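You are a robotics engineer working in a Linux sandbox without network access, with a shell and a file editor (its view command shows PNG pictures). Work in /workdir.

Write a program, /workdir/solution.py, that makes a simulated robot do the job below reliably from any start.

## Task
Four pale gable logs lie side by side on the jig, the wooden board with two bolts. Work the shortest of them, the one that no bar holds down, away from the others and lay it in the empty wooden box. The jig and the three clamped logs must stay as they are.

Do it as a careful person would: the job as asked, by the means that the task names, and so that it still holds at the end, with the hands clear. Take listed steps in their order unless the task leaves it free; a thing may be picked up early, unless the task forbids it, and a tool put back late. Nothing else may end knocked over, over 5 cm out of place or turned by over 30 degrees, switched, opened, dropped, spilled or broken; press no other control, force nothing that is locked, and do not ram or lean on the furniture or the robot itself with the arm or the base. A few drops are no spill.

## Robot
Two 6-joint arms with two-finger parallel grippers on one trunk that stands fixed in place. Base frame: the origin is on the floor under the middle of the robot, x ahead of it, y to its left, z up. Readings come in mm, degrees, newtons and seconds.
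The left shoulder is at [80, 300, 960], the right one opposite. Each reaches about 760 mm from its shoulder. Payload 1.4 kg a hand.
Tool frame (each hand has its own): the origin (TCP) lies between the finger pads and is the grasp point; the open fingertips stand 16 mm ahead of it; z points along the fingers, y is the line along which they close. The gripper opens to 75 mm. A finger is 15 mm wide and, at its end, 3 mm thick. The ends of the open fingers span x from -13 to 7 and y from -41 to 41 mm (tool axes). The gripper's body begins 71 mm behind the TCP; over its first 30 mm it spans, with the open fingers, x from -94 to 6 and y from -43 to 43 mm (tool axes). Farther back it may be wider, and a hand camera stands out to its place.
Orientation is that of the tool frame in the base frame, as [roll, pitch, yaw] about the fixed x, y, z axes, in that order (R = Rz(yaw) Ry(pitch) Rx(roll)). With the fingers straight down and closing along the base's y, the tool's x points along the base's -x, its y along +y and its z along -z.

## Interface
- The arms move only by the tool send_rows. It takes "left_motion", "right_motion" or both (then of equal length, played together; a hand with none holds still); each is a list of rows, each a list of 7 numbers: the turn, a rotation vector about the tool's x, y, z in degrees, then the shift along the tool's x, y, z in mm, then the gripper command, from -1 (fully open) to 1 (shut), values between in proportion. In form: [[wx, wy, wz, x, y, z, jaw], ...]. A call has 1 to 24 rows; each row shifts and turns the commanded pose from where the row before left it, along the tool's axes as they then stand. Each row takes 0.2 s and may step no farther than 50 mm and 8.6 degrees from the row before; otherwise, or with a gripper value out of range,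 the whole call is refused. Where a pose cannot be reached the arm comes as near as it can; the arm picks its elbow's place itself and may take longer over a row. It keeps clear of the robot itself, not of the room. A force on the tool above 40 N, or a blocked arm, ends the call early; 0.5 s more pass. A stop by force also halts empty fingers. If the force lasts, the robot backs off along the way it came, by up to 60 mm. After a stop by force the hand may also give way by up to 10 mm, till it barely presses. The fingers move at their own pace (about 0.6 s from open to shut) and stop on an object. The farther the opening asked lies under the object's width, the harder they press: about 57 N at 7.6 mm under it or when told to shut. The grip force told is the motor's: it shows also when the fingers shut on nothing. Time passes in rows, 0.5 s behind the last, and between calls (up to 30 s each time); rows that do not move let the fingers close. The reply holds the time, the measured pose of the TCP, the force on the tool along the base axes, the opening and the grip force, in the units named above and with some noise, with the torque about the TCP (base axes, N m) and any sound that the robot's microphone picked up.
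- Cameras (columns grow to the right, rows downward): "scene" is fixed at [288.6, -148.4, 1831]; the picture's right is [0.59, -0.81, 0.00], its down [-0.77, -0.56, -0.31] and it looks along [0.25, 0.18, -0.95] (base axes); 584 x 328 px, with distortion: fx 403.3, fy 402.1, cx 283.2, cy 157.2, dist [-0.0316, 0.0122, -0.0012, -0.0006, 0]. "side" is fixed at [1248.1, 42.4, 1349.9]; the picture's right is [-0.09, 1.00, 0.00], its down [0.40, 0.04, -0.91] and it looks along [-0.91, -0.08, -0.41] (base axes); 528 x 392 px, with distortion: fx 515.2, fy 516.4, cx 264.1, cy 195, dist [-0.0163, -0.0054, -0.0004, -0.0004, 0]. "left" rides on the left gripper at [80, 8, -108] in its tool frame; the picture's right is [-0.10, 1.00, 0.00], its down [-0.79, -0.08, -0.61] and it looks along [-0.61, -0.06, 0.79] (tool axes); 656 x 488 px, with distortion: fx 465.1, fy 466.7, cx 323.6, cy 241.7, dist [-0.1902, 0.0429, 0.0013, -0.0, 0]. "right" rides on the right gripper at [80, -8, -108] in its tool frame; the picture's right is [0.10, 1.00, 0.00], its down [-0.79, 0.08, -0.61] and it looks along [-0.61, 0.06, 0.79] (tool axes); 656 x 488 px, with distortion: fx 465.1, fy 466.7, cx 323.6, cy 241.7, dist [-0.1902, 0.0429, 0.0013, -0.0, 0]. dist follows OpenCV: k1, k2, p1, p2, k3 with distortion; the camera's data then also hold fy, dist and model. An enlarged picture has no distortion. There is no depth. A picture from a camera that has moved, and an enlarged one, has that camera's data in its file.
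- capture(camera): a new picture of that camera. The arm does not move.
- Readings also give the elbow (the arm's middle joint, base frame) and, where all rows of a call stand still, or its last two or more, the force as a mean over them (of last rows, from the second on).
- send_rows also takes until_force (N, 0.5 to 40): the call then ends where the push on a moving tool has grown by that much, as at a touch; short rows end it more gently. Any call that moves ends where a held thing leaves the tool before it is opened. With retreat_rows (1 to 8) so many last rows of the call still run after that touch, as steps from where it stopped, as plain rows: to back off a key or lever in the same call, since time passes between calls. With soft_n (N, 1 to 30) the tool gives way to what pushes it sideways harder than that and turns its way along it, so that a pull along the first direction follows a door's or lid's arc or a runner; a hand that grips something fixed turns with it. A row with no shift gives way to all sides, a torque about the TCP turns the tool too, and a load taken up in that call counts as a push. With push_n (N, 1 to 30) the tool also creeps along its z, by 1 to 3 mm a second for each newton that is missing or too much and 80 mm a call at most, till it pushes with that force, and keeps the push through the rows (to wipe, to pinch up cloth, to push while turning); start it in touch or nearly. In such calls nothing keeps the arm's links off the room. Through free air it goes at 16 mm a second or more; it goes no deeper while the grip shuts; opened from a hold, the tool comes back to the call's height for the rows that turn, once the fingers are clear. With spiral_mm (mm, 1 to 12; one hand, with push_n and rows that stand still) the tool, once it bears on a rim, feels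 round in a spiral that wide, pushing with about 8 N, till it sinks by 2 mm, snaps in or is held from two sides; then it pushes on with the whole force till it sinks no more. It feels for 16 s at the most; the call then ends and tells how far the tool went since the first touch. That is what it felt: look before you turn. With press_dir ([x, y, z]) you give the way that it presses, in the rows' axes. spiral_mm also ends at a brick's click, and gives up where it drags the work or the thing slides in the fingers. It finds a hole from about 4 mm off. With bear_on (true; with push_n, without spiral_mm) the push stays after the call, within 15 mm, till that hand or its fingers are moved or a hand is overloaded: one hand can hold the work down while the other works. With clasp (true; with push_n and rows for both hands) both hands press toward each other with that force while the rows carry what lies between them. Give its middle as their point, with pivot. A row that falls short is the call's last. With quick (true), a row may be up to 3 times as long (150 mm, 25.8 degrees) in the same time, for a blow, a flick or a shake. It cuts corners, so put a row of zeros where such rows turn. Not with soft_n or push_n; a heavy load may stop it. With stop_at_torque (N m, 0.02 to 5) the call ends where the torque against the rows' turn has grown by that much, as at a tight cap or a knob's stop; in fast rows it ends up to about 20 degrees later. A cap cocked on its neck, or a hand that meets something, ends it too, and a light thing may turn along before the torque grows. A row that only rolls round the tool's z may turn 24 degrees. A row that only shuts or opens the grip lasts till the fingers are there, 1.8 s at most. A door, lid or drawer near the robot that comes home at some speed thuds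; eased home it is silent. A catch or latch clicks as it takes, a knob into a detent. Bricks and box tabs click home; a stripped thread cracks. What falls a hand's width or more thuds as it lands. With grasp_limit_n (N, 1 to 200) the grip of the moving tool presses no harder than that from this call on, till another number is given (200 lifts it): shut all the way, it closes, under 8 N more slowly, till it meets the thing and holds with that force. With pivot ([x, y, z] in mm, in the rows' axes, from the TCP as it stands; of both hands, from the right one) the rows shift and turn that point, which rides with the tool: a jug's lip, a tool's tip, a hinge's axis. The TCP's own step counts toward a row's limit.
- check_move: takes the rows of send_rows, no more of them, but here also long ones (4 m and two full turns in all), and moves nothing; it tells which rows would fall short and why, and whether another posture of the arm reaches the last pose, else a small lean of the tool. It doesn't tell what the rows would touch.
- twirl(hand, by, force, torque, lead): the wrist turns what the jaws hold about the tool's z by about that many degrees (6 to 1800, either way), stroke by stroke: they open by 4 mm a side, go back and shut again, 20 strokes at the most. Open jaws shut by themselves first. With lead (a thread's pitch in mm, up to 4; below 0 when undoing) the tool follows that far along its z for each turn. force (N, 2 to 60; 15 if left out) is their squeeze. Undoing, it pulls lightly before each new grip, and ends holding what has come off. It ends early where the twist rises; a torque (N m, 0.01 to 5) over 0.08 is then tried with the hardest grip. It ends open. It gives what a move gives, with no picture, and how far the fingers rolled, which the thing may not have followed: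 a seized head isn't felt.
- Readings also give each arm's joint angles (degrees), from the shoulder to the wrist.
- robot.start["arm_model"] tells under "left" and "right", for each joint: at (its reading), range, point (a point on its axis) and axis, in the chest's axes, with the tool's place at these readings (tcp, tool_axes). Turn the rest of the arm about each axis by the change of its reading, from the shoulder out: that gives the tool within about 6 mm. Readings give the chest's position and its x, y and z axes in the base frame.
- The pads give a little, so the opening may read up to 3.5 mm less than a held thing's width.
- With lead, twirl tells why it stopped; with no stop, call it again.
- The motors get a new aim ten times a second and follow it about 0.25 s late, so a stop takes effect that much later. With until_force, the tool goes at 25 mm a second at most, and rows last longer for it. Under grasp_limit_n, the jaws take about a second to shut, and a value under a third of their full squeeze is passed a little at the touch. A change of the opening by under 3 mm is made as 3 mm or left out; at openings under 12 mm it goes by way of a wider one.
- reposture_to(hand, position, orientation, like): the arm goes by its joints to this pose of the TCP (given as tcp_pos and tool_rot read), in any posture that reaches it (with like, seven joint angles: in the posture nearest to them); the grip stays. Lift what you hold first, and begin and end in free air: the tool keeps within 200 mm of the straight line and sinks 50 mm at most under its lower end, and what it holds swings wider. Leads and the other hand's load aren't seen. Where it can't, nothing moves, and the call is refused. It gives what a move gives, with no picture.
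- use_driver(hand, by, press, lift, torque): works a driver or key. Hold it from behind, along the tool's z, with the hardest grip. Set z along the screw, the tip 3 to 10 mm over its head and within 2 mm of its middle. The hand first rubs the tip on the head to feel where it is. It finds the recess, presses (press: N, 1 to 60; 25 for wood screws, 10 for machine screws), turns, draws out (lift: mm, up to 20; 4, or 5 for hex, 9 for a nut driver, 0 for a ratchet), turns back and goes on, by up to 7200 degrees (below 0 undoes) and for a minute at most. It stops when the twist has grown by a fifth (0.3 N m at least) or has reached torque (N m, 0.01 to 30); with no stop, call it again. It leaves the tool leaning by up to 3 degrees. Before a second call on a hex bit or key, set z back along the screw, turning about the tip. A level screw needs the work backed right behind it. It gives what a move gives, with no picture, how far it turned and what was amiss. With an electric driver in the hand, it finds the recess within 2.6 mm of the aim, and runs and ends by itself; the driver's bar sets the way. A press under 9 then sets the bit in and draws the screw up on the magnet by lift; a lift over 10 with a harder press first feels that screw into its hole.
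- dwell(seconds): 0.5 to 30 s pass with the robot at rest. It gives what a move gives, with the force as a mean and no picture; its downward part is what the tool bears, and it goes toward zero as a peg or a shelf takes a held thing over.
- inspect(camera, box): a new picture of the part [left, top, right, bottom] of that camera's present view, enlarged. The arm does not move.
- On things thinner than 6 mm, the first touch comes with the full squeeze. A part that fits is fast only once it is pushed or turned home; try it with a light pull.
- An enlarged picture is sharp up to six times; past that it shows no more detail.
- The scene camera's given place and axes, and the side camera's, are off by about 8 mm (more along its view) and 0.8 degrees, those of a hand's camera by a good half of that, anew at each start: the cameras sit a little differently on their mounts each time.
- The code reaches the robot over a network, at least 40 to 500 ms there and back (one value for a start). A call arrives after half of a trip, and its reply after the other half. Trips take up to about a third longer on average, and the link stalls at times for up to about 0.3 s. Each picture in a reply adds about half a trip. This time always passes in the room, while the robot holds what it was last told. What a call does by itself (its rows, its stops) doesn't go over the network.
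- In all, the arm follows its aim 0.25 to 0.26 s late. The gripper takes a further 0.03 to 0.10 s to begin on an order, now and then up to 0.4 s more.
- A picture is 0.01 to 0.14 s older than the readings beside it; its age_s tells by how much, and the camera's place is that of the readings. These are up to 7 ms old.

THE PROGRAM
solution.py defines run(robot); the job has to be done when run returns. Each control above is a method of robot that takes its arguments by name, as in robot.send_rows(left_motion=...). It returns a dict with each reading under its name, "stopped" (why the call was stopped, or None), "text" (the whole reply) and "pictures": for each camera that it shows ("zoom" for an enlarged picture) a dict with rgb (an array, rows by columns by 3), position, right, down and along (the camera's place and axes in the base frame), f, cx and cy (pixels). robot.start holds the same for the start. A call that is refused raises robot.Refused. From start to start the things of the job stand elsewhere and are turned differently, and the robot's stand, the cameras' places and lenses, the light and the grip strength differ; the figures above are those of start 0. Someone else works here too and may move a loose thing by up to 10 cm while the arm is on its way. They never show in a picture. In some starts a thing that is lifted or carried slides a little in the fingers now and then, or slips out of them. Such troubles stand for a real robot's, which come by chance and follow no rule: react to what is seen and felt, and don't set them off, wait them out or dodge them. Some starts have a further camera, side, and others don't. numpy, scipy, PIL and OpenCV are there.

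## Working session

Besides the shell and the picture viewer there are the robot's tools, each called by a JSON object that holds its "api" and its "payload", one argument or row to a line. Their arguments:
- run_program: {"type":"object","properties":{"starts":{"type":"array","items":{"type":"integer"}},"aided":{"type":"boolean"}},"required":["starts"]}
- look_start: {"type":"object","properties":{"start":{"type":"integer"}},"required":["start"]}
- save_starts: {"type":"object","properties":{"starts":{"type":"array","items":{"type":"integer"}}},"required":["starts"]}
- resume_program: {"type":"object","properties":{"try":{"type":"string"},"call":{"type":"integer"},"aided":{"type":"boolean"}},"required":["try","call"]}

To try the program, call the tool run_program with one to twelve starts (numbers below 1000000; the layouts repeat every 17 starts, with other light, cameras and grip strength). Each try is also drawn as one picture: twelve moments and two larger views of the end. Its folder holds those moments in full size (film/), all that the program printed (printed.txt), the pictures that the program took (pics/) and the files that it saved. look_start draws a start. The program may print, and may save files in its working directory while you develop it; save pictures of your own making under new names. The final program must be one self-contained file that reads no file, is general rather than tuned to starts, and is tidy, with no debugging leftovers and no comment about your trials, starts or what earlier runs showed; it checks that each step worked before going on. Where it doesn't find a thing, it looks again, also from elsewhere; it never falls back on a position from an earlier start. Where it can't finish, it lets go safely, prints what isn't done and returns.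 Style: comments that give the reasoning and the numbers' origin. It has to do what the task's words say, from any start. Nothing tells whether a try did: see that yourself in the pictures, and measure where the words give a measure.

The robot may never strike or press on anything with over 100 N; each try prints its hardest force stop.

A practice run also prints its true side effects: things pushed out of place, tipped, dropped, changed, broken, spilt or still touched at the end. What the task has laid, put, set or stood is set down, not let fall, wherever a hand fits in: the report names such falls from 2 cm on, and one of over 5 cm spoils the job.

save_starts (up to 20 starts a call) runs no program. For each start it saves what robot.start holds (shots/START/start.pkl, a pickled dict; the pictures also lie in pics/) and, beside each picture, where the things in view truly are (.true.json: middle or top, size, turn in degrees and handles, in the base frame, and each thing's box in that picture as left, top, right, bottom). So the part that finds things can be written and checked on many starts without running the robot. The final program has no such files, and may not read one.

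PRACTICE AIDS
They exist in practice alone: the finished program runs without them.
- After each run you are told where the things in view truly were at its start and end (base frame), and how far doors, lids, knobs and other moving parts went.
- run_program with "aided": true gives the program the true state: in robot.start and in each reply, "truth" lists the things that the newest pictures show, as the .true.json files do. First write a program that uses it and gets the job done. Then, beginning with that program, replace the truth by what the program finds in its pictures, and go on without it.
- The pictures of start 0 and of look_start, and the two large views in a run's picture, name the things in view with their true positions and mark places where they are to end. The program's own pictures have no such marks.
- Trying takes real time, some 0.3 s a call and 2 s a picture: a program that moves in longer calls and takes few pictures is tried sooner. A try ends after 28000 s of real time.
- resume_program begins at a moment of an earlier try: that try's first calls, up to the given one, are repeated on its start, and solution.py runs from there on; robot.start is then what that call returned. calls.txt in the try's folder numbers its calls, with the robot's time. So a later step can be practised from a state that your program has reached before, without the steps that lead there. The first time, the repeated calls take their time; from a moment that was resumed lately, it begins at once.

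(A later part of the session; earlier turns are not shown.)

```bash
cd /workdir && cat src/70_job.py; cat dev/build.sh; cat dev/patch.py; cat dev/sum.py
```

```text
# --------------------------------------------------------------------------- the job
class Job:
    def __init__(self, robot):
        self.arms = [Arm(robot, "left"), Arm(robot, "right")]
        self.bench = Bench()
        self.eyes = Eyes(robot, self.arms, self.bench)
        self.carrier = None  # the arm that has gripped the log
        self.grip = None     # its tool's pose in the axes of the log, once that lies flat
        self.load = None     # the log's underside in its tool's axes
        self.origin = None   # its tool's pose just above where it took the log
        self.place = None    # where the log is to be laid
        self.detour = 3.0    # the margin that handing the log on must gain
        self.laid = False    # whether the log was last let go on purpose, lying down

    def other(self, arm):
        return self.arms[arm is self.arms[0]]

    def holding(self):
        """Whether the log is still between the fingers; they read up to 3.5 mm less than its width."""
        return self.carrier is not None and 9 < self.carrier.width < 23

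    def rise(self, arm, mm):
        arm.move(shifted(arm.tool, mm * UP), step=8)

    def clear_hands(self):
        """Takes the empty hands out of the fixed cameras' way, and opens them."""
        self.carrier = None
        for arm in self.arms:
            if distance(arm.tool, PARKS[arm.side]) > 30:
                if arm.tool[2, 3] < BENCH_Z + 40:
                    self.rise(arm, 40)
                travel(self.bench, arm, PARKS[arm.side])
            if arm.width < FULL_OPENING - 3:
                arm.open_to(FULL_OPENING)
            if arm.true_mount is None:
                arm.calibrate()

    def sight(self, arm, photo, things, spread, least=0.35):
        """Corrects where the hand is by things in its picture, if so many of their edges fit.
        The spread is how far the hand may be off, in degrees and mm. Returns the share, or 0."""
        others = [thing for thing in self.bench.things() if all(thing[0] is not shape for shape, _ in things)]
        T = things[0][1]
        seen, share = fit(photo, Group(things, T), T, [(arm.tool[:3, 3], *spread)], others)
        if share < least:
            return 0.0
        correction = T @ inv(seen)
        arm.tool, photo.camera = correction @ arm.tool, correction @ photo.camera
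        return share

    def take_bearings(self, arm, photo, log, spread):
        """Sights the jig and the box, and returns the log's distance from the nearer one in view.
        A corner of one thing alone leaves the distance in doubt, so both are tried together first."""
        in_view = [(gap, (shape, T), len(photo.samples(shape, T, self.bench.things(but=shape))[0]))
                   for gap, shape, T in self.bench.things_near(log)]
        in_view = [seen for seen in in_view if seen[2] > 40]
        for chosen in [in_view] + [[seen] for seen in in_view if len(in_view) > 1]:
            if sum(count for _, _, count in chosen) > 120 and self.sight(arm, photo, [c[1] for c in chosen], spread, 0.42):
                return chosen[0][0]
        return np.inf

    def approach(self, arm, aim):
        """Brings the hand to a pose given in the log's axes. The readings are off by some degrees
        and millimetres that change with the posture, so it looks three times on the way in;
        this also tells if someone has moved the log."""
        bench = self.bench
        travel(bench, arm, backed(bench.log @ aim, 90))
        for back, spread in ((90, (3, 13)), (48, (1.5, 5)), (22, (1, 3))):
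            arm.settle(backed(bench.log @ aim, back), 2 + back / 10, 3 + back / 10)
            photo = arm.photo()
            gap = self.take_bearings(arm, photo, bench.log, spread)
            if gap < np.inf and len(photo.samples(bench.log_shape, bench.log, bench.things())[0]) < 30:
                continue  # a wall of the box hides the log from here
            if gap < 40:  # a thing that near places the hand well, so what is left is the log's error
                # Either end may lie on an edge that it seemed to miss, or the other way round.
                ends = [(end, [2, 2, 0], 0) for end in apply(bench.log, grid([-50, 50], [0], [0]))]
                seen, share = fit(photo, bench.log_shape, bench.log,
                                  [(bench.log[:3, 3], [0.5, 0.5, 1.5], [2.5, 2.5, 0.7]), *ends], bench.things(), 3000)
                bench.log = seen if share > 0.35 else bench.log
            else:  # a far one tells the hand's axes well, but not its place
                share = self.sight(arm, photo, [(bench.log_shape, bench.log)], (0.7, 7) if gap < np.inf else spread)
            if share < 0.35:
                raise Setback("the log is not where it was seen")
        arm.settle(backed(bench.log @ aim, 22), 3, 6)
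        arm.move(backed(bench.log @ aim, 6), step=5)
        if arm.settle(bench.log @ aim, 3, 2.5, step=4)[2] > 7:
            raise Setback("the fingers did not get down to the log")

    def push(self):
        """Draws the log out of the row along its length, with the shut fingertips hooked behind
        its far end. That takes no friction, and too little force to shift the jig. As it
        passes the board's slanting edge, the log veers away from its neighbours."""
        bench = self.bench
        arm, bench.log, start, stroke = bench.plan_push(self.arms)
        arm.open_to(0)
        self.approach(arm, start)
        way = -bench.log[:3, 0]
        arm.move(shifted(bench.log @ start, stroke * way), step=4)
        bench.log = shifted(bench.log, 0.7 * stroke * way)  # where to look for it first
        self.rise(arm, 35)

    def plan_pick(self):
        """The margin, arm, log's pose, grip (its number) and destination of the best plan,
        or None if the fingers have no room."""
        bench, best, plan = self.bench, -np.inf, None
        for arm in self.arms:
            picks = bench.picks(arm, bench.log[None])[0]
            if picks.max() > 3:
                places, ratings = bench.destinations(arm, self.other(arm), bench.grips(), self.detour)
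                margins = soft_min(picks, ratings)
                merits = np.where(picks > 3, margins - GRIP_COSTS, -np.inf)
                end, i = np.unravel_index(merits.argmax(), merits.shape)
                if merits.max() > best:
                    best, plan = merits.max(), (margins[end, i], arm, bench.log @ ENDS[end], i, places[i])
        return plan

    def pick(self, arm, log, number, place):
        bench = self.bench
        bench.log, aim = log, inv(log) @ bench.grips(log)[number]
        arm.open_to(OPENING)
        self.approach(arm, aim)
        self.carrier, self.grip, self.place, self.laid = arm, bench.grips()[number], place, False
        # If it swings in an off-centre grip, its end hangs lower by about as much as it is off.
        self.load = apply(inv(aim), bench.log_points(-bench.log_shape.size[2] / 2 - abs(GRIPS_AT[number // len(LEANS)])))
        self.origin = shifted(arm.tool, 30 * UP)
        arm.open_to(0)
        if not self.holding():
            raise Setback("the fingers missed the log")
        arm.move(self.origin, step=8)

    def plan_anew(self):
        """Backs off with the log, looks where the box is now, and chooses a place for this grip."""
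        arm = self.carrier
        self.rise(arm, 20)
        travel(self.bench, arm, self.origin, self.load)
        self.eyes.find_box()
        places, ratings = self.bench.destinations(arm, self.other(arm), self.grip[None], self.detour)
        self.place = places[0]

    def deliver(self):
        """Carries the log to its place, looks again from above it, and sets it down."""
        bench, arm = self.bench, self.carrier
        place, self.place = self.place, None  # if this fails, the place is chosen anew
        into_box = BOX.gap(bench.box, place[None, :3, 3])[0] < 12
        looks = ((76, (3, 12)), (40, (1.5, 4))) if into_box else ((38, (2, 8)),)
        bench.log = place
        travel(bench, arm, shifted(place @ self.grip, looks[0][0] * UP), self.load)
        for height, spread in looks:
            arm.settle(shifted(place @ self.grip, height * UP), 4, 4 + height / 15, step=7)
            if not self.holding():
                raise Setback("the log slipped out of the fingers")
            photo = arm.photo()
            if not into_box:
                self.take_bearings(arm, photo, place, spread)
            elif not self.box_is_there(arm, photo, spread):
                raise Setback("the box is not where it was seen")
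            arm.settle(shifted(place @ self.grip, height * UP), 4, 4 + height / 15, step=7)
        self.set_down(place @ self.grip)
        self.detour += 0 if into_box else 2  # so that the hands don't pass it to and fro

    def box_is_there(self, arm, photo, spread):
        """Sights the box. Moved along a wall, it would still fit fairly well at its old place,
        so this also makes sure that it fits no better within 10 cm of it."""
        box, others = self.bench.box, self.bench.things(but=BOX)
        share = self.sight(arm, photo, [(BOX, box)], spread)
        seen, better = fit(photo, BOX, box, [(arm.tool[:3, 3], *spread), (box[:3, 3], [0, 0, 8], [45, 45, 0])], others)
        return share > 0 and (better < share + 0.05 or distance(seen, box) < 15)

    def set_down(self, target):
        """Lowers the log at 15 mm a second until something bears it, and only then lets go. The
        arm is soft (about 6 mm a newton), so it shows the touch by staying above its aim.
        A grip of 5 N carries the log easily, yet lets it turn flat if it touches with one end."""
        arm = self.carrier
        arm.open_to(0, force=5)
        for depth in (9, 18, 27):
            arm.move(shifted(target, -depth * UP), step=3)
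            if arm.tool[2, 3] > target[2, 3] - depth + 5:
                break
        if arm.tool[2, 3] > target[2, 3] + 18:
            arm.open_to(0)
            raise Setback("something is in the way of the log")
        self.carrier, self.laid = None, True
        arm.open_to(OPENING)
        self.rise(arm, 40)

    def step(self):
        """Does what is due as things stand; true once the log is seen in the box with the hands away."""
        if self.holding():
            if self.place is None:
                self.plan_anew()
            self.deliver()
            return False
        self.clear_hands()
        self.eyes.survey()
        in_box = self.bench.log_in_box()
        if in_box and self.laid:
            return True
        plan = self.plan_pick()
        if in_box and (plan is None or plan[0] < 5):  # it fell in, and taking it up again would risk more
            return True
        if plan:
            self.pick(*plan[1:])
        else:
            self.push()
        return False

    def give_up(self):
        """Lays a log that is still held back where it was taken from, and clears the hands."""
        if self.holding():
            self.rise(self.carrier, 20)
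            travel(self.bench, self.carrier, self.origin, self.load)
            self.set_down(shifted(self.origin, -30 * UP))
        self.clear_hands()


def run(robot):
    """Six steps do the job when nothing goes wrong; the rest is for setbacks."""
    job, setbacks = Job(robot), []
    for _ in range(24):
        try:
            if job.step():
                print("The shortest log lies in the box.")
                return
        except (Setback, robot.Refused) as setback:
            print("Setback:", setback)
            setbacks.append(str(setback))
            if setbacks.count(setbacks[-1]) > 4:
                break
    for _ in range(3):
        try:
            job.give_up()
            break
        except (Setback, robot.Refused) as setback:
            print("Setback:", setback)
    print("Not done: the shortest log was not seen lying in the box.")
#!/bin/bash
cd /workdir; cat src/[0-9]*.py > solution.py
[ "$1" = dev ] && cat dev/patch.py >> solution.py
python -c "import ast;ast.parse(open('solution.py').read())" && wc -l solution.py


# ======== development logging ========
import time as _time
np.set_printoptions(precision=1, suppress=True, linewidth=200)
_N = [0]; _R = [None]
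def L(*a):
    with open("log.txt", "a") as f: print(*a, file=f)
def show(T): return f"{T[:3,3]} {Rotation.from_matrix(T[:3,:3]).as_euler('xyz',degrees=True)}"
def _name(shape):
    if isinstance(shape,Group): return 'h'+''.join(_name(t[0]) for t in shape.things)
    return {id(JIG):'JIG',id(BOX):'BOX',id(LOGS[0]):'LOG',id(LOGS[1]):'LOGe'}.get(id(shape),'FING')
def draw(ph,items):
    im=np.ascontiguousarray(ph.rgb[...,::-1]).copy()
    for sh,T,oth in items:
        s=ph.samples(sh,T,oth,400)
        if not len(s[0]): continue
        _,_,miss,_,_=ph.match(s,T[None])
        for (x,y),m in zip(ph.project(apply(T,s[0])),np.linalg.norm(miss[0],axis=1)):
            cv2.circle(im,(int(x*16),int(y*16)),16,(0,200,0) if m<2 else (0,0,255),-1,cv2.LINE_AA,4)
    return im
_fit = fit
def fit(photo, shape, T, sources, others=(), tries=20000):
    F, share = _fit(photo, shape, T, sources, others, tries)
    if tries > 300:
        _N[0] += 1
        L(f"  fit#{_N[0]} {_name(shape)} {share:.2f} d", (F-T)[:3,3], np.degrees(rotvec_of(F[:3,:3]@T[:3,:3].T)))
        im=draw(photo,[(shape,F,others)]); cv2.putText(im,f"#{_N[0]} {_name(shape)} {share:.2f}",(5,im.shape[0]-8),0,.7,(0,255,255),2)
        cv2.imwrite(f"f{_N[0]:03d}.jpg", im)
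    return F, share
def _wrap(cls, name, after=None):
    old = getattr(cls, name)
    def new(self, *a, **k):
        if not after: L(f"{name} t={_time.process_time():.0f}")
        try: r = old(self, *a, **k)
        except Setback as e:
            L("!!", name, e); raise
        if after: after(self, r, *a, **k)
        return r
    setattr(cls, name, new)
def _moved(self, r, *t, **k):
    L(f"    {self.side[0]} move to", t[-1][:3,3], "err", (self.tool-t[-1])[:3,3], np.degrees(rotvec_of(self.tool[:3,:3]@t[-1][:3,:3].T)), "q", self.joints, "lead", self.aim_joints-self.joints, "w", self.width, k.get("press",""))
def _sent(self, r, w, **k): L(f"    {self.side[0]} open_to", w, k, self.tool[:3,3], "w", self.width)
def _login(self, r, photo, *a):
    _N[0] += 1
    L(f"  log_in#{_N[0]} {a[0]} r={a[2]} score {r[0]:.2f}", _name(r[1]), show(r[2]) if r[1] else None)
    if r[1]:
        im=draw(photo,[(r[1],r[2],self.bench.things())]); cv2.putText(im,f"#{_N[0]} log_in {r[0]:.2f}",(5,im.shape[0]-8),0,.7,(0,255,255),2); cv2.imwrite(f"f{_N[0]:03d}.jpg", im)
_wrap(Arm,'move',_moved); _wrap(Arm,'open_to',_sent); _wrap(Eyes,'log_in',_login)
_wrap(Eyes,'survey',lambda s,r: L("SURVEY jig",show(s.bench.jig),"box",show(s.bench.box),"log",show(s.bench.log),"in jig",show(inv(s.bench.jig)@s.bench.log),"front",show(s.bench.front)))
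_wrap(Job,'sight',lambda s,r,arm,*a,**k: L("  sight",round(float(r),2),"error",show(arm.error)))
_wrap(Job,'plan_pick',lambda s,r: L("PLAN",r and (round(float(r[0]),1),r[1].side,round(float(yaw_of(r[2]))),int(GRIPS_AT[r[3]//6]),int(LEANS[r[3]%6]),show(r[4]))))
_wrap(Bench,'plan_push',lambda s,r,*a: L("PUSH",r[0].side,show(r[1]),show(r[2])))
_wrap(Bench,'destinations',lambda s,r,arm,*a: L("  dest",arm.side,r[1].max().round(1)))
for _m in ('push','pick','deliver','set_down','clear_hands','plan_anew','give_up'): _wrap(Job,_m)

_wrap(Arm,'renew_aim',lambda s,r: L("  renew_aim lead", s.aim_joints-s.joints))
_run = run
class _Spy:
    def __init__(self, robot): self._r = robot; self._last = {}
    def __getattr__(self, name):
        f = getattr(self._r, name)
        if name not in ("capture", "inspect", "send_rows"): return f
        def call(**k):
            r = f(**k)
            if name != "send_rows":
                for t in r.get("truth") or []:
                    if t["name"] in ("shortest gable log", "kit box") and "centre" in t:
                        v = (t["centre"], t.get("yaw"), t.get("tilt"), t.get("foot_top_z"))
                        if v != self._last.get(t["name"]): L("TRUE", f"t={r.get('time_s')}", t["name"], *v)
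                        self._last[t["name"]] = v
            elif r["stopped"]: L("TEXT", r["stopped"][:60])
            return r
        return call
def run(robot): _run(_Spy(robot))
import sys,glob,re
for d in sorted(sum([glob.glob('/workdir/runs/'+a+'*') for a in sys.argv[1:]],[])):
    print('==',d.split('/')[-1], '|'.join(l.strip() for l in open(d+'/printed.txt')))
    fits={}
    for l in open(d+'/log.txt'):
        m=re.match(r'  (fit|log_in)#(\d+) (\w+) (?:r=\d+ score )?([\d.]+)',l)
        if m: fits.setdefault(m[3],[]).append(m[4][1:]); continue
        if l.startswith('SURVEY'): print('   ',' '.join(k+':'+''.join(v) for k,v in fits.items())); fits={}; print('   S',re.sub(r'jig \[.*?box(.*?\]).*?log(.*?)in jig.*',r'box\1 log\2',re.sub(r'\s+',' ',l[6:]),count=1).strip()[:400])
        elif l.startswith(('PLAN','PUSH','!!','TRUE','TEXT')): print('  ',re.sub(r'\s+',' ',l).replace('t=None ','').replace('shortest gable ','').replace('.0','').strip()[:200])
    print('   ',' '.join(k+':'+''.join(v) for k,v in fits.items()))
```

```bash
cd /workdir && dev/build.sh dev && ls runs | tail -5
```

```text
1306 solution.py
021_start30
021_start34
021_start38
021_start41
021_start44
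```

{"api": "run_program", "payload": {
  "starts": [6,8,9,11,12,16],
  "aided": true
}}

```text
start 6: the program ran to its end; ended at 205 s after 126 calls; force stops 0; side effects: none; picture: runs/022_start6/film.png
truly, at the start (base frame, mm): shortest gable log middle [586.0, 121.0, 887.0], turned -60.0 degrees; kit box top [580.0, -299.0, 875.0], turned -170.0 degrees; short gable log middle [602.0, 131.0, 888.0], turned -60.0 degrees; long gable log middle [619.0, 141.0, 890.0], turned -60.0 degrees; kit box middle [580.0, -299.0, 900.0], turned -170.0 degrees; longest gable log middle [636.0, 151.0, 891.0], turned -60.0 degrees; small parts jig middle [667.0, 180.0, 905.0], turned -90.0 degrees; long hold-down bar middle [659.0, 147.0, 906.0], turned -33.0 degrees; left wing nut middle [661.0, 145.0, 921.0], turned -90.0 degrees; heel block middle [717.0, 111.0, 897.0], turned -120.0 degrees; heel block middle [665.0, 21.0, 893.0], turned -60.0 degrees; eraser middle [785.0, 340.0, 876.0], turned -102.0 degrees
truly, at the end (base frame, mm): shortest gable log middle [589.0, 111.0, 887.0], turned -59.0 degrees; kit box top [580.0, -299.0, 875.0], turned -170.0 degrees; kit box middle [580.0, -299.0, 900.0], turned -170.0 degrees; short gable log middle [597.0, 139.0, 888.0], turned -59.0 degrees; long gable log middle [620.0, 140.0, 890.0], turned -59.0 degrees; longest gable log middle [636.0, 150.0, 891.0], turned -59.0 degrees; small parts jig middle [667.0, 180.0, 905.0], turned -90.0 degrees; long hold-down bar middle [659.0, 147.0, 906.0], turned -32.0 degrees; left wing nut middle [661.0, 145.0, 921.0], turned -90.0 degrees
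Setback: the fingers did not get down to the log
Setback: the log is not where it was seen
Setback: the log is not where it was seen
Setback: the log is not where it was seen
Setback: the log is not where it was seen
Setback: the log is not where it was seen
Not done: the shortest log was not seen lying in the box.

start 8: the program ran to its end; ended at 147 s after 89 calls; force stops 0; side effects: none; picture: runs/022_start8/film.png
truly, at the start (base frame, mm): shortest gable log middle [586.0, 171.0, 887.0], turned -60.0 degrees; kit box top [602.0, -129.0, 875.0], turned -41.0 degrees; short gable log middle [602.0, 181.0, 888.0], turned -60.0 degrees; long gable log middle [619.0, 191.0, 890.0], turned -60.0 degrees; longest gable log middle [636.0, 201.0, 891.0], turned -60.0 degrees; kit box middle [602.0, -129.0, 900.0], turned -41.0 degrees; long hold-down bar middle [659.0, 197.0, 906.0], turned -33.0 degrees; small parts jig middle [667.0, 230.0, 905.0], turned -90.0 degrees; left wing nut middle [661.0, 195.0, 921.0], turned -90.0 degrees; heel block middle [717.0, 161.0, 897.0], turned -120.0 degrees; heel block middle [665.0, 71.0, 893.0], turned -60.0 degrees; eraser middle [785.0, 390.0, 876.0], turned -102.0 degrees; sanding block middle [800.0, -370.0, 885.0], turned -82.0 degrees; pine offcut middle [791.0, -190.0, 877.0], turned -133.0 degrees; pine offcut middle [800.0, -145.0, 877.0], turned -9.0 degrees; pine offcut middle [794.0, -100.0, 877.0], turned -125.0 degrees
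truly, at the end (base frame, mm): shortest gable log middle [595.0, -107.0, 882.0], turned -31.0 degrees; kit box top [602.0, -129.0, 875.0], turned -41.0 degrees; short gable log middle [603.0, 181.0, 888.0], turned -59.0 degrees; long gable log middle [619.0, 191.0, 890.0], turned -59.0 degrees; kit box middle [602.0, -129.0, 900.0], turned -41.0 degrees; longest gable log middle [636.0, 201.0, 891.0], turned -60.0 degrees; long hold-down bar middle [659.0, 197.0, 906.0], turned -33.0 degrees; left wing nut middle [661.0, 195.0, 921.0], turned -90.0 degrees; small parts jig middle [667.0, 230.0, 905.0], turned -90.0 degrees
The shortest log lies in the box.

start 9: the program ran to its end; ended at 171 s after 88 calls; force stops 0; side effects: none; picture: runs/022_start9/film.png
truly, at the start (base frame, mm): shortest gable log middle [536.0, 121.0, 887.0], turned -60.0 degrees; kit box top [522.0, -278.0, 875.0], turned -100.0 degrees; kit box middle [522.0, -278.0, 900.0], turned -100.0 degrees; short gable log middle [552.0, 131.0, 888.0], turned -60.0 degrees; long gable log middle [569.0, 141.0, 890.0], turned -60.0 degrees; longest gable log middle [586.0, 151.0, 891.0], turned -60.0 degrees; small parts jig middle [617.0, 180.0, 905.0], turned -90.0 degrees; long hold-down bar middle [609.0, 147.0, 906.0], turned -33.0 degrees; left wing nut middle [611.0, 145.0, 921.0], turned -90.0 degrees; heel block middle [667.0, 111.0, 897.0], turned -120.0 degrees; heel block middle [615.0, 21.0, 893.0], turned -60.0 degrees; pine offcut middle [741.0, -240.0, 877.0], turned -133.0 degrees
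truly, at the end (base frame, mm): shortest gable log middle [522.0, -287.0, 882.0], turned 80.0 degrees; kit box top [522.0, -278.0, 875.0], turned -100.0 degrees; kit box middle [522.0, -278.0, 900.0], turned -100.0 degrees; short gable log middle [553.0, 131.0, 888.0], turned -60.0 degrees; long gable log middle [569.0, 141.0, 890.0], turned -60.0 degrees; longest gable log middle [586.0, 151.0, 891.0], turned -60.0 degrees; small parts jig middle [617.0, 180.0, 905.0], turned -90.0 degrees; long hold-down bar middle [609.0, 147.0, 906.0], turned -33.0 degrees; left wing nut middle [611.0, 145.0, 921.0], turned -90.0 degrees; heel block middle [667.0, 111.0, 897.0], turned -120.0 degrees
The shortest log lies in the box.

start 11: the program ran to its end; ended at 98 s after 61 calls; force stops 0; side effects: none; picture: runs/022_start11/film.png
truly, at the start (base frame, mm): shortest gable log middle [536.0, 221.0, 887.0], turned -60.0 degrees; kit box top [545.0, -73.0, 875.0], turned 178.0 degrees; short gable log middle [552.0, 231.0, 888.0], turned -60.0 degrees; long gable log middle [569.0, 241.0, 890.0], turned -60.0 degrees; longest gable log middle [586.0, 251.0, 891.0], turned -60.0 degrees; long hold-down bar middle [609.0, 247.0, 906.0], turned -33.0 degrees; left wing nut middle [611.0, 245.0, 921.0], turned -90.0 degrees; small parts jig middle [617.0, 280.0, 905.0], turned -90.0 degrees; kit box middle [545.0, -73.0, 900.0], turned 178.0 degrees; heel block middle [615.0, 121.0, 893.0], turned -60.0 degrees; heel block middle [667.0, 211.0, 897.0], turned -120.0 degrees; sanding block middle [750.0, -320.0, 885.0], turned -82.0 degrees; eraser middle [735.0, 440.0, 876.0], turned -102.0 degrees; pine offcut middle [741.0, -140.0, 877.0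], turned -133.0 degrees; pine offcut middle [750.0, -95.0, 877.0], turned -9.0 degrees; safety glasses middle [761.0, -565.0, 892.0], turned -170.0 degrees
truly, at the end (base frame, mm): shortest gable log middle [515.0, -83.0, 882.0], turned -11.0 degrees; kit box top [545.0, -73.0, 875.0], turned 178.0 degrees; short gable log middle [552.0, 231.0, 888.0], turned -60.0 degrees; long gable log middle [569.0, 241.0, 890.0], turned -60.0 degrees; longest gable log middle [586.0, 251.0, 891.0], turned -60.0 degrees; left wing nut middle [611.0, 246.0, 921.0], turned -90.0 degrees; long hold-down bar middle [609.0, 248.0, 906.0], turned -33.0 degrees; small parts jig middle [617.0, 280.0, 905.0], turned -90.0 degrees; kit box middle [545.0, -73.0, 900.0], turned 178.0 degrees; heel block middle [614.0, 121.0, 893.0], turned -60.0 degrees; heel block middle [667.0, 211.0, 897.0], turned -120.0 degrees
The shortest log lies in the box.

start 12: the program ran to its end; ended at 169 s after 89 calls; force stops 0; side effects: none; picture: runs/022_start12/film.png
truly, at the start (base frame, mm): shortest gable log middle [536.0, 171.0, 887.0], turned -60.0 degrees; kit box top [547.0, -150.0, 875.0], turned -92.0 degrees; short gable log middle [552.0, 181.0, 888.0], turned -60.0 degrees; long gable log middle [569.0, 191.0, 890.0], turned -60.0 degrees; longest gable log middle [586.0, 201.0, 891.0], turned -60.0 degrees; small parts jig middle [617.0, 230.0, 905.0], turned -90.0 degrees; long hold-down bar middle [609.0, 197.0, 906.0], turned -33.0 degrees; left wing nut middle [611.0, 195.0, 921.0], turned -90.0 degrees; kit box middle [547.0, -150.0, 900.0], turned -92.0 degrees; heel block middle [667.0, 161.0, 897.0], turned -120.0 degrees; heel block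 middle [615.0, 71.0, 893.0], turned -60.0 degrees; eraser middle [735.0, 390.0, 876.0], turned -102.0 degrees; sanding block middle [750.0, -370.0, 885.0], turned -82.0 degrees
truly, at the end (base frame, mm): shortest gable log middle [555.0, -172.0, 882.0], turned 78.0 degrees; kit box top [547.0, -150.0, 875.0], turned -92.0 degrees; short gable log middle [552.0, 181.0, 888.0], turned -60.0 degrees; long gable log middle [569.0, 191.0, 890.0], turned -60.0 degrees; longest gable log middle [586.0, 201.0, 891.0], turned -60.0 degrees; kit box middle [547.0, -150.0, 900.0], turned -92.0 degrees; long hold-down bar middle [609.0, 197.0, 906.0], turned -33.0 degrees; left wing nut middle [611.0, 195.0, 921.0], turned -90.0 degrees; small parts jig middle [617.0, 230.0, 905.0], turned -90.0 degrees; heel block middle [667.0, 161.0, 897.0], turned -120.0 degrees; heel block middle [615.0, 71.0, 893.0], turned -60.0 degrees
The shortest log lies in the box.

start 16: the program ran to its end; ended at 149 s after 101 calls; force stops 0; side effects: none; picture: runs/022_start16/film.png
truly, at the start (base frame, mm): shortest gable log middle [536.0, 171.0, 887.0], turned -60.0 degrees; kit box top [541.0, -108.0, 875.0], turned -119.0 degrees; short gable log middle [552.0, 181.0, 888.0], turned -60.0 degrees; long gable log middle [569.0, 191.0, 890.0], turned -60.0 degrees; longest gable log middle [586.0, 201.0, 891.0], turned -60.0 degrees; small parts jig middle [617.0, 230.0, 905.0], turned -90.0 degrees; long hold-down bar middle [609.0, 197.0, 906.0], turned -33.0 degrees; kit box middle [541.0, -108.0, 900.0], turned -119.0 degrees; left wing nut middle [611.0, 195.0, 921.0], turned -90.0 degrees; heel block middle [667.0, 161.0, 897.0], turned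 -120.0 degrees; heel block middle [615.0, 71.0, 893.0], turned -60.0 degrees; eraser middle [735.0, 390.0, 876.0], turned -102.0 degrees; pine offcut middle [741.0, -190.0, 877.0], turned -133.0 degrees; pine offcut middle [750.0, -145.0, 877.0], turned -9.0 degrees; pine offcut middle [744.0, -100.0, 877.0], turned -125.0 degrees; left cupboard door middle [510.0, -252.0, 461.0], turned to 0.0 degrees (shut 0.0, open 110.0)
truly, at the end (base frame, mm): shortest gable log middle [542.0, -130.0, 882.0], turned 50.0 degrees; kit box top [541.0, -108.0, 875.0], turned -119.0 degrees; short gable log middle [552.0, 181.0, 888.0], turned -60.0 degrees; long gable log middle [569.0, 191.0, 890.0], turned -60.0 degrees; longest gable log middle [586.0, 201.0, 891.0], turned -60.0 degrees; long hold-down bar middle [609.0, 197.0, 906.0], turned -33.0 degrees; left wing nut middle [611.0, 195.0, 921.0], turned -90.0 degrees; small parts jig middle [617.0, 230.0, 905.0], turned -90.0 degrees; kit box middle [541.0, -108.0, 900.0], turned -119.0 degrees; heel block middle [667.0, 161.0, 897.0], turned -120.0 degrees; heel block middle [615.0, 71.0, 893.0], turned -60.0 degrees; eraser middle [735.0, 390.0, 876.0], turned -102.0 degrees; sanding block middle [750.0, -370.0, 885.0], turned -82.0 degrees
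truly, parts that move: left cupboard door turns from 0 (shut) to 110 (open) degrees: 0 at the start, 0 to 0 on the way, 0 at the end
The shortest log lies in the box.
```

```bash
cd /workdir && python dev/sum.py 022_start6; cut -c1-220 runs/022_start6/log.txt | head -120
```

```text
== 022_start6 Setback: the fingers did not get down to the log|Setback: the log is not where it was seen|Setback: the log is not where it was seen|Setback: the log is not where it was seen|Setback: the log is not where it was seen|Setback: the log is not where it was seen|Not done: the shortest log was not seen lying in the box.
   TRUE log [586, 121, 887] -60 5 [877, 897]
   TRUE kit box [580, -299, 900] -170 0 [870, 930]
    FING:.90.82 JIG:.73.71 BOX:.70 scene:.77
   S box [ 586.4 -297.9 870. ] log [589.8 120.3 887. ] [ -4.5 2.5 120.9]
   PLAN None
   PUSH left [589.8 120.3 887. ] [ 4.5 -2.5 -59.1] [61.4 0. 11.5] [180. 38. 180.]
   TRUE log [587, 118, 887] -60 5 [877, 897]
   !! push the fingers did not get down to the log
   TRUE log [588, 114, 887] -58 5 [877, 897]
    hJIGBOX:.74.29.27 LOG:.62 hJIG:.24.29 hBOX:.46.54 hLOG:.72.55 JIG:.70.69 BOX:.70 scene:.79
   S box [ 587.1 -298.5 870. ] log [592.9 113.2 887.2] [ -4.5 2.5 122.3]
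   PLAN None
   PUSH left [592.9 113.2 887.2] [ 4.5 -2.5 -57.7] [61.4 0. 11.5] [180. 38. 180.]
   TRUE log [588, 113, 888] -58 8 [877, 899]
   !! push the log is not where it was seen
   TRUE log [588, 113, 887] -58 5 [877, 897]
    hJIGBOX:.65.19 LOG:.63 hJIG:.20 hBOX:.39 hLOG:.25 JIG:.71.70 BOX:.70 scene:.79
   S box [ 587.1 -298.5 870. ] log [592.9 112.8 887.2] [ 4.5 -2.5 -57.5]
   PLAN None
   PUSH left [592.9 112.8 887.2] [ 4.5 -2.5 -57.5] [61.4 0. 11.5] [180. 38. 180.]
   !! push the log is not where it was seen
    hJIGBOX:.74.17 LOG:.71 hJIG:.14 hBOX:.35 hLOG:.32 JIG:.71.69 BOX:.70 scene:.78
   S box [ 587.1 -298.5 870. ] log [592.9 112.7 887.2] [ 4.5 -2.5 -57.6]
   PLAN None
   PUSH left [592.9 112.7 887.2] [ 4.5 -2.5 -57.6] [61.4 0. 11.5] [180. 38. 180.]
   !! push the log is not where it was seen
    hJIGBOX:.73.21 LOG:.71 hJIG:.22 hBOX:.40 hLOG:.33 JIG:.71.68 BOX:.70 scene:.78
   S box [ 587.1 -298.5 870. ] log [592.6 112.7 887.2] [ -4.5 2.5 122.9]
   PLAN None
   PUSH left [592.6 112.7 887.2] [ 4.5 -2.5 -57.1] [61.4 0. 11.5] [180. 38. 180.]
   TRUE log [589, 113, 887] -58 5 [877, 897]
   TRUE log [588, 113, 887] -59 5 [877, 897]
    hJIGBOX:.74.28.24 LOG:.73 hJIG:.22.18 hBOX:.43.74 hLOG:.46.83 JIG:.72.71 BOX:.70 scene:.83
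   S box [ 587.1 -298.5 870. ] log [592.5 112.4 887.2] [ -4.5 2.5 121.8]
   PLAN None
   PUSH left [592.5 112.4 887.2] [ 4.5 -2.5 -58.2] [61.4 0. 11.5] [180. 38. 180.]
   TRUE log [589, 111, 887] -59 5 [877, 897]
   !! push the log is not where it was seen
    hJIGBOX:.40.20 hJIG:.30.15 hBOX:.68.36 hLOG:.74.32 JIG:.72.68 BOX:.70 scene:.81
   S box [ 587.1 -298.5 870. ] log [593.7 110.9 887.3] [ 4.5 -2.5 -58.4]
   PLAN None
   PUSH left [593.7 110.9 887.3] [ 4.5 -2.5 -58.4] [61.4 0. 11.5] [180. 38. 180.]
   TRUE log [590, 111, 887] -59 5 [877, 897]
   !! push the log is not where it was seen
    hJIGBOX:.73.21.21 LOG:.61 hJIG:.15.18 hBOX:.40.28 hLOG:.37.30
clear_hands t=1
    l move to [400.5 299.8 928.6] err [-1.3  0.1 -1.9] [ 0.   0.4 -0. ] q [ 0.3 25.3 85.6 69.1 90.5 -0.3] lead [ 0.  -0.6 -0.6  0.3 -0.   0. ] w 75.0 
    l move to [310. 370. 990.] err [-0.7  0.   2.9] [-0.2 -0.   0.3] q [-15.6  -2.5 103.2  69.3  88.8  -5.2] lead [ 0.1 -0.3  0.8 -1.  -0.1 -0.3] w 75.0 
TRUE t=None shortest gable log [586.0, 121.0, 887.0] -60.0 5 [877.0, 897.0]
TRUE t=None kit box [580.0, -299.0, 900.0] -170.0 0 [870.0, 930.0]
  fit#1 FING 0.90 d [-4.6 -0.1 -2.5] [ 0.  -0.2  0.1]
    r move to [ 308.1 -300.3  924.6] err [-2.1  0.3 -3.2] [-0.1  0.5  0.1] q [  0.3   5.5 112.3  62.1  90.4  -0.3] lead [-0.1 -0.6 -0.9  0.7 -0.1 -0. ] w 75.0 
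    r move to [ 310. -370.  990.] err [ 0.5 -1.3  0.6] [-0.1 -0.1  0.3] q [-15.5  -2.2 103.4  68.7  89.   -5.7] lead [-0.1 -0.4  0.6 -0.4 -0.3  0.2] w 75.0 
  fit#2 FING 0.82 d [ 4.5  1.6 -8.8] [-0.3 -0.1 -0.1]
  fit#3 JIG 0.73 d [  5.9  -0.5 -13.7] [-0.2  0.3 -0.1]
  fit#4 BOX 0.70 d [  9.3  -8.6 -14. ] [0.2 0.4 2.7]
  fit#5 JIG 0.71 d [ -0.8  -0.2 -11.6] [-0.1  0.2  0. ]
  log_in#6 scene r=70 score 0.77 LOG [589.8 120.3 887. ] [ -4.6   2.4 120.9]
SURVEY jig [671.7 180.3 886.4] [ 0.  -4.5  0.5] box [ 586.4 -297.9  870. ] [   0.     0.  -170.3] log [589.8 120.3 887. ] [ -4.5   2.5 120.9] in jig [-82.1 -59.2   7.1] [ -0.6   0.2 120.4] front [482.3  80.3 870. ] [ 0. 
PLAN None
push t=9
PUSH left [589.8 120.3 887. ] [  4.5  -2.5 -59.1] [61.4  0.  11.5] [180.  38. 180.]
    l open_to 0 {} [307.7 370.1 993.5] w 0.0
    l move to [585.5 115.  969.3] err [0.2 0.4 5.9] [-0.2 -0.4  0.1] q [ 14.9  43.3  51.7  50.6  65.9 -38.2] lead [ 0.3 -0.3  0.8 -0.7 -0.3 -0.3] w 0.0 
  fit#7 hJIGBOX 0.74 d [ -5.5   4.9 -18.2] [ 1.3  5.1 -1.3]
  sight 0.74 error [-2.  -4.5 12.4] [-1.4 -5.1  1.4]
  fit#8 LOG 0.62 d [0.4 0.6 0.2] [-0.   0.1  0.2]
    l move to [602.4  93.6 937.7] err [-1.8 -0.3 -6. ] [-0.   0.3  0. ] q [ 16.1  60.1  31.6  59.9  65.8 -38. ] lead [ 0.2 -0.5  1.1 -1.6 -0.3  0.4] w 0.0 
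  fit#9 hJIGBOX 0.29 d [-1.7  4.  -3.3] [ 3.4  0.8 -0.5]
  sight 0.0 error [-2.  -4.5 12.4] [-1.4 -5.1  1.4]
  fit#10 hJIG 0.24 d [-0.3 -4.3  1.7] [ 0.7  0.3 -0.7]
  sight 0.0 error [-2.  -4.5 12.4] [-1.4 -5.1  1.4]
  fit#11 hBOX 0.46 d [ -3.2   6.7 -36.4] [ 4.7  0.  -0.4]
  sight 0.46 error [-1.4 -4.2 16.9] [-6.1 -4.9  2.2]
  fit#12 hLOG 0.72 d [ 4.   5.4 -6.5] [0.1 0.  0.2]
  sight 0.72 error [-5.5 -9.6 23.5] [-6.2 -5.   2. ]
    l move to [612.4  80.  918. ] err [ 6.4 -3.4 14.6] [-2.3 -5.9  1. ] q [ 17.8  60.7  34.2  51.7  70.2 -38.5] lead [ 0.3  2.5 -0.6  1.7  0.6 -0.3] w 0.0 
    l move to [612.4  80.  918. ] err [ 6.8 -3.6  8.6] [-1.8 -5.2  1. ] q [ 17.9  62.4  31.9  53.1  70.5 -38.6] lead [ 0.2  1.2  0.5  1.7  0.6 -0.2] w 0.0 
    l move to [612.4  80.  918. ] err [ 3.5 -2.1  8.3] [-1.7 -4.8  1.1] q [ 17.9  61.4  33.8  52.7  70.6 -38.4] lead [ 0.1  1.8 -0.3  2.1  0.5  0.2] w 0.0 
    l move to [612.4  80.  918. ] err [ 3.7 -1.8  5.6] [-1.4 -4.   1. ] q [ 17.9  63.2  30.5  55.   70.6 -38.5] lead [-0.   0.4  2.2 -0.2  0.4 -0.3] w 0.0 
    l move to [612.4  80.  918. ] err [ 4.1 -0.3  8.4] [-1.8 -4.8  0.9] q [ 17.7  61.2  34.1  52.5  70.3 -38.8] lead [-0.1  0.5 -0.5  1.2 -0.1  0. ] w 0.0 
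TRUE t=None shortest gable log [587.0, 118.0, 887.0] -60.0 5 [877.0, 897.0]
  fit#13 hJIGBOX 0.27 d [0.7 1.4 8.1] [ 0.6 -0.   0.4]
  sight 0.0 error [-5.5 -9.6 23.5] [-6.2 -5.   2. ]
  fit#14 hJIG 0.29 d [-1.   3.1  9.7] [ 0.6 -0.7  1.4]
  sight 0.0 error [-5.5 -9.6 23.5] [-6.2 -5.   2. ]
  fit#15 hBOX 0.54 d [  1.5   2.9 -23.6] [2.9 0.3 0.2]
  sight 0.54 error [-5.9 -9.1 28.2] [-9.1 -5.1  2. ]
  fit#16 hLOG 0.55 d [-0.9  0.3 12.3] [-0.2 -0.1  0. ]
  sight 0.55 error [-4.9 -9.5 15.7] [-8.9 -5.   2. ]
    l move to [612.4  80.  918. ] err [ 2.6 -1.8 11.2] [-2.  -5.3  1.4] q [ 18.7  62.6  28.5  57.1  73.3 -38.8] lead [ 0.1 -1.9  4.  -1.8  0.2 -0. ] w 0.0 
    l move to [612.4  80.  918. ] err [-1.7 -0.5 -0.4] [-1.5 -4.1  1.2] q [ 18.7  61.7  32.5  55.4  73.3 -39. ] lead [ 0.   0.6  1.1 -0.4  0.1 -0.1] w 0.0 
    l move to [618.6  71.6 905.8] err [ 4.9 -0.3 12.8] [-2.8 -6.9  1.7] q [ 19.1  62.9  31.1  52.2  73.4 -38.3] lead [ 0.3  1.   2.5 -0.8  0.4  0.5] w 0.0 
    l move to [620.9  68.5 901.3] err [ 6.4 -3.4 11. ] [-3.  -7.4  1.8] q [ 19.5  64.4  30.   51.2  73.6 -37.8] lead [ 0.3  0.2  3.6 -1.2  0.4  0.4] w 0.0 
    l move to [620.9  68.5 901.3] err [ 7.2 -3.2 12.7] [-3.  -7.8  2. ] q [ 19.6  64.1  30.3  50.8  73.7 -37.8] lead [0.2 0.5 3.3 0.3 0.4 0.4] w 0.0 
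    l move to [620.9  68.5 901.3] err [10.  -1.7 17.2] [-3.5 -9.   2.4] q [ 19.3  62.2  33.5  48.1  73.8 -37.7] lead [-0.1  2.4  0.1  3.   0.2  0.2] w 0.0 
    l move to [620.9  68.5 901.3] err [10.  -2.6 16.4] [-3.4 -8.6  2.1] q [ 19.4  63.7  30.6  50.   73.5 -37.9] lead [-0.   1.2  2.1  1.4  0.3  0.2] w 0.0 
    l move to [620.9  68.5 901.3] err [ 6.9 -1.9 16. ] [-3.4 -8.2  2. ] q [ 19.4  62.3  33.5  48.9  73.5 -37.8] lead [0.  2.3 0.1 2.2 0.4 0.2] w 0.0 
!! push the fingers did not get down to the log
clear_hands t=13
    l move to [310. 370. 990.] err [-9.3 -0.8 -5. ] [-0.2  1.4 -0.1] q [-11.1   1.1 105.8  67.6  99.3  -4. ] lead [-0.1  0.  -1.7  0.3  0.3  0.3] w 0.0 
    l open_to 75.0 {} [300.7 368.9 986. ] w 74.5
TRUE t=None shortest gable log [588.0, 114.0, 887.0] -58.0 5 [877.0, 897.0]
  fit#17 JIG 0.70 d [  0.5   0.1 -14.4] [-0.2  0.4  0. ]
  fit#18 BOX 0.70 d [  0.6  -0.5 -15.3] [0.1 0.3 0.1]
  fit#19 JIG 0.69 d [ -1.1  -0.2 -11.2] [-0.1  0.2  0. ]
  log_in#20 scene r=70 score 0.79 LOG [592.9 113.2 887.2] [ -4.6   2.6 122.3]
SURVEY jig [672.1 180.3 886.4] [ 0.  -4.5  0.5] box [ 587.1 -298.5  870. ] [   0.     0.  -170.1] log [592.9 113.2 887.2] [ -4.5   2.5 122.3] in jig [-79.5 -66.4   7.1] [ -0.7   0.1 121.9] front [482.3  80.3 870. ] [ 0. 
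PLAN None
push t=15
PUSH left [592.9 113.2 887.2] [  4.5  -2.5 -57.7] [61.4  0.  11.5] [180.  38. 180.]
    l open_to 0 {} [300.8 368.5 986.1] w 0.0
    l move to [588.7 107.8 969.6] err [-4.  -0.7 -1.6] [-0.7 -1.6  0.5] q [ 16.9  54.6  33.4  64.4  72.9 -40. ] lead [ 0.   0.9 -0.7 -1.  -0.2 -0.3] w 0.0 
  fit#21 hJIGBOX 0.65 d [-24.7 -10.6 -37.2] [-5.1  5.4 -0.8]
  sight 0.65 error [10.  -9.8 40.7] [ -3.9 -10.6   2.1]
  fit#22 LOG 0.63 d [ 0.3  0.3 -0.3] [0.2 0.3 0.2]
    l move to [606.1  86.2 937.3] err [ 5.5 -1.8  8.2] [-1.4 -4.   0.7] q [ 17.   62.1  30.5  60.2  67.9 -36.1] lead [ 0.   0.4  1.9 -1.2 -0.4  0.4] w 0.0 
    l move to [606.1  86.2 937.3] err [ 4.9 -1.2  7. ] [-1.7 -3.9  0.6] q [ 16.8  61.4  32.1  59.2  67.5 -36.2] lead [ 0.2  0.9  1.5  0.9 -0.   0.5] w 0.0 
TRUE t=None shortest gable log [588.0, 113.0, 888.0] -58.0 8 [877.0, 899.0]
  fit#23 hJIGBOX 0.19 d [-8.6 -2.4 -3.2] [0.4 0.8 0.6]
  sight 0.0 error [10.  -9.8 40.7] [ -3.9 -10.6   2.1]
  fit#24 hJIG 0.20 d [-9.5 -3.  -4.7] [-1.4  0.1  2.3]
  sight 0.0 error [10.  -9.8 40.7] [ -3.9 -10.6   2.1]
  fit#25 hBOX 0.39 d [  1.6   2.5 -16.1] [ 2.1 -2.  -0.2]
  sight 0.0 error [10.  -9.8 40.7] [ -3.9 -10.6   2.1]
  fit#26 hLOG 0.25 d [-6.8 -3.7 -1.1] [-0.6  1.  -0.1]
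  sight 0.0 error [10.  -9.8 40.7] [ -3.9 -10.6   2.1]
!! push the log is not where it was seen
clear_hands t=17
    l move to [310. 370. 990.] err [-9.3  0.5 -0. ] [-0.3  1.2  0.5] q [-14.4   4.3 107.5  68.8  95.5  -6. ] lead [ 0.4  0.1 -0.5 -0.5  0.2  0.5] w 0.0 
    l open_to 75.0 {} [298.4 371.4 990.4] w 75.0
TRUE t=None shortest gable log [588.0, 113.0, 887.0] -58.0 5 [877.0, 897.0]
  fit#27 JIG 0.71 d [  0.2   0.1 -14.4] [-0.2  0.5  0. ]
  fit#28 BOX 0.70 d [ -0.   -0.  -15.3] [0.1 0.3 0. ]
  fit#29 JIG 0.70 d [ -1.1  -0.2 -11.4] [-0.1  0.2  0. ]
  log_in#30 scene r=70 score 0.79 LOG [592.9 112.8 887.2] [  4.6  -2.5 -57.5]
SURVEY jig [672.1 180.4 886.4] [ 0.  -4.5  0.5] box [ 587.1 -298.5  870. ] [   0.     0.  -170.1] log [592.9 112.8 887.2] [  4.5  -2.5 -57.5] in jig [-79.5 -66.8   7.1] [  0.7  -0.1 -58. ] front [482.3  80.3 870. ] [ 0. 
PLAN None
push t=19
PUSH left [592.9 112.8 887.2] [  4.5  -2.5 -57.5] [61.4  0.  11.5] [180.  38. 180.]
    l open_to 0 {} [297.5 371.3 990.8] w 0.0
    l move to [588.7 107.4 969.5] err [-2.9  3.  -5.9] [0.2 0.8 0.2] q [ 15.   57.6  33.6  67.2  66.9 -38.5] lead [ 0.4  0.5 -0.9 -0.9 -0.4 -0.2] w 0.0 
  fit#31 hJIGBOX 0.74 d [-6.  -2.  -5.9] [-0.8  0.4  0.1]
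  sight 0.74 error [15.3 -8.9 45.1] [ -3.2 -11.1   1.9]
  fit#32 LOG 0.71 d [ 0.3  0.1 -0.5] [-0.2 -0.  -0.3]
    l move to [605.6  85.9 937.3] err [ 0.5 -3.4  3.1] [-0.7 -1.5 -0.2] q [ 17.1  61.3  33.7  60.   66.4 -36.2] lead [ 0.2  1.4 -1.3  0.1 -0.2  0.3] w 0.0 
  fit#33 hJIGBOX 0.17 d [-0.2  2.2  4.8] [ 1.  -0.1  0.6]
  sight 0.0 error [15.3 -8.9 45.1] [ -3.2 -11.1   1.9]
  fit#34 hJIG 0.14 d [-2.1  2.6  6.2] [ 0.4 -0.4  1.4]
  sight 0.0 error [15.3 -8.9 45.1] [ -3.2 -11.1   1.9]
  fit#35 hBOX 0.35 d [  0.3   1.9 -12.6] [ 1.6 -0.3 -0. ]
  sight 0.0 error [15.3 -8.9 45.1] [ -3.2 -11.1   1.9]
  fit#36 hLOG 0.32 d [ 0.9  0.7 -0. ] [ 0.  -0.1  0.4]
  sight 0.0 error [15.3 -8.9 45.1] [ -3.2 -11.1   1.9]
!! push the log is not where it was seen
clear_hands t=22
    l move to [310. 370. 990.] err [-7.5 -1.9 -4.2] [-0.5  1.2  0.3] q [-14.4   4.5 109.4  67.5  94.7  -5.9] lead [-0.1 -0.6 -1.2  0.2  0.3 -0. ] w 0.0 
    l open_to 75.0 {} [302.8 367.7 985.2] w 74.5
  fit#37 JIG 0.71 d [  0.1   0.1 -14.4] [-0.2  0.4  0. ]
  fit#38 BOX 0.70 d [  0.   -0.  -15.4] [0.1 0.3 0. ]
  fit#39 JIG 0.69 d [ -1.1  -0.2 -11.2] [-0.1  0.2  0. ]
  log_in#40 scene r=70 score 0.78 LOG [592.9 112.7 887.2] [  4.6  -2.5 -57.6]
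SURVEY jig [672.1 180.4 886.4] [ 0.  -4.5  0.5] box [ 587.1 -298.5  870. ] [   0.     0.  -170.1] log [592.9 112.7 887.2] [  4.5  -2.5 -57.6] in jig [-79.5 -66.9   7.1] [  0.7  -0.1 -58.1] front [482.3  80.3 870. ] [ 0. 
PLAN None
push t=23
```

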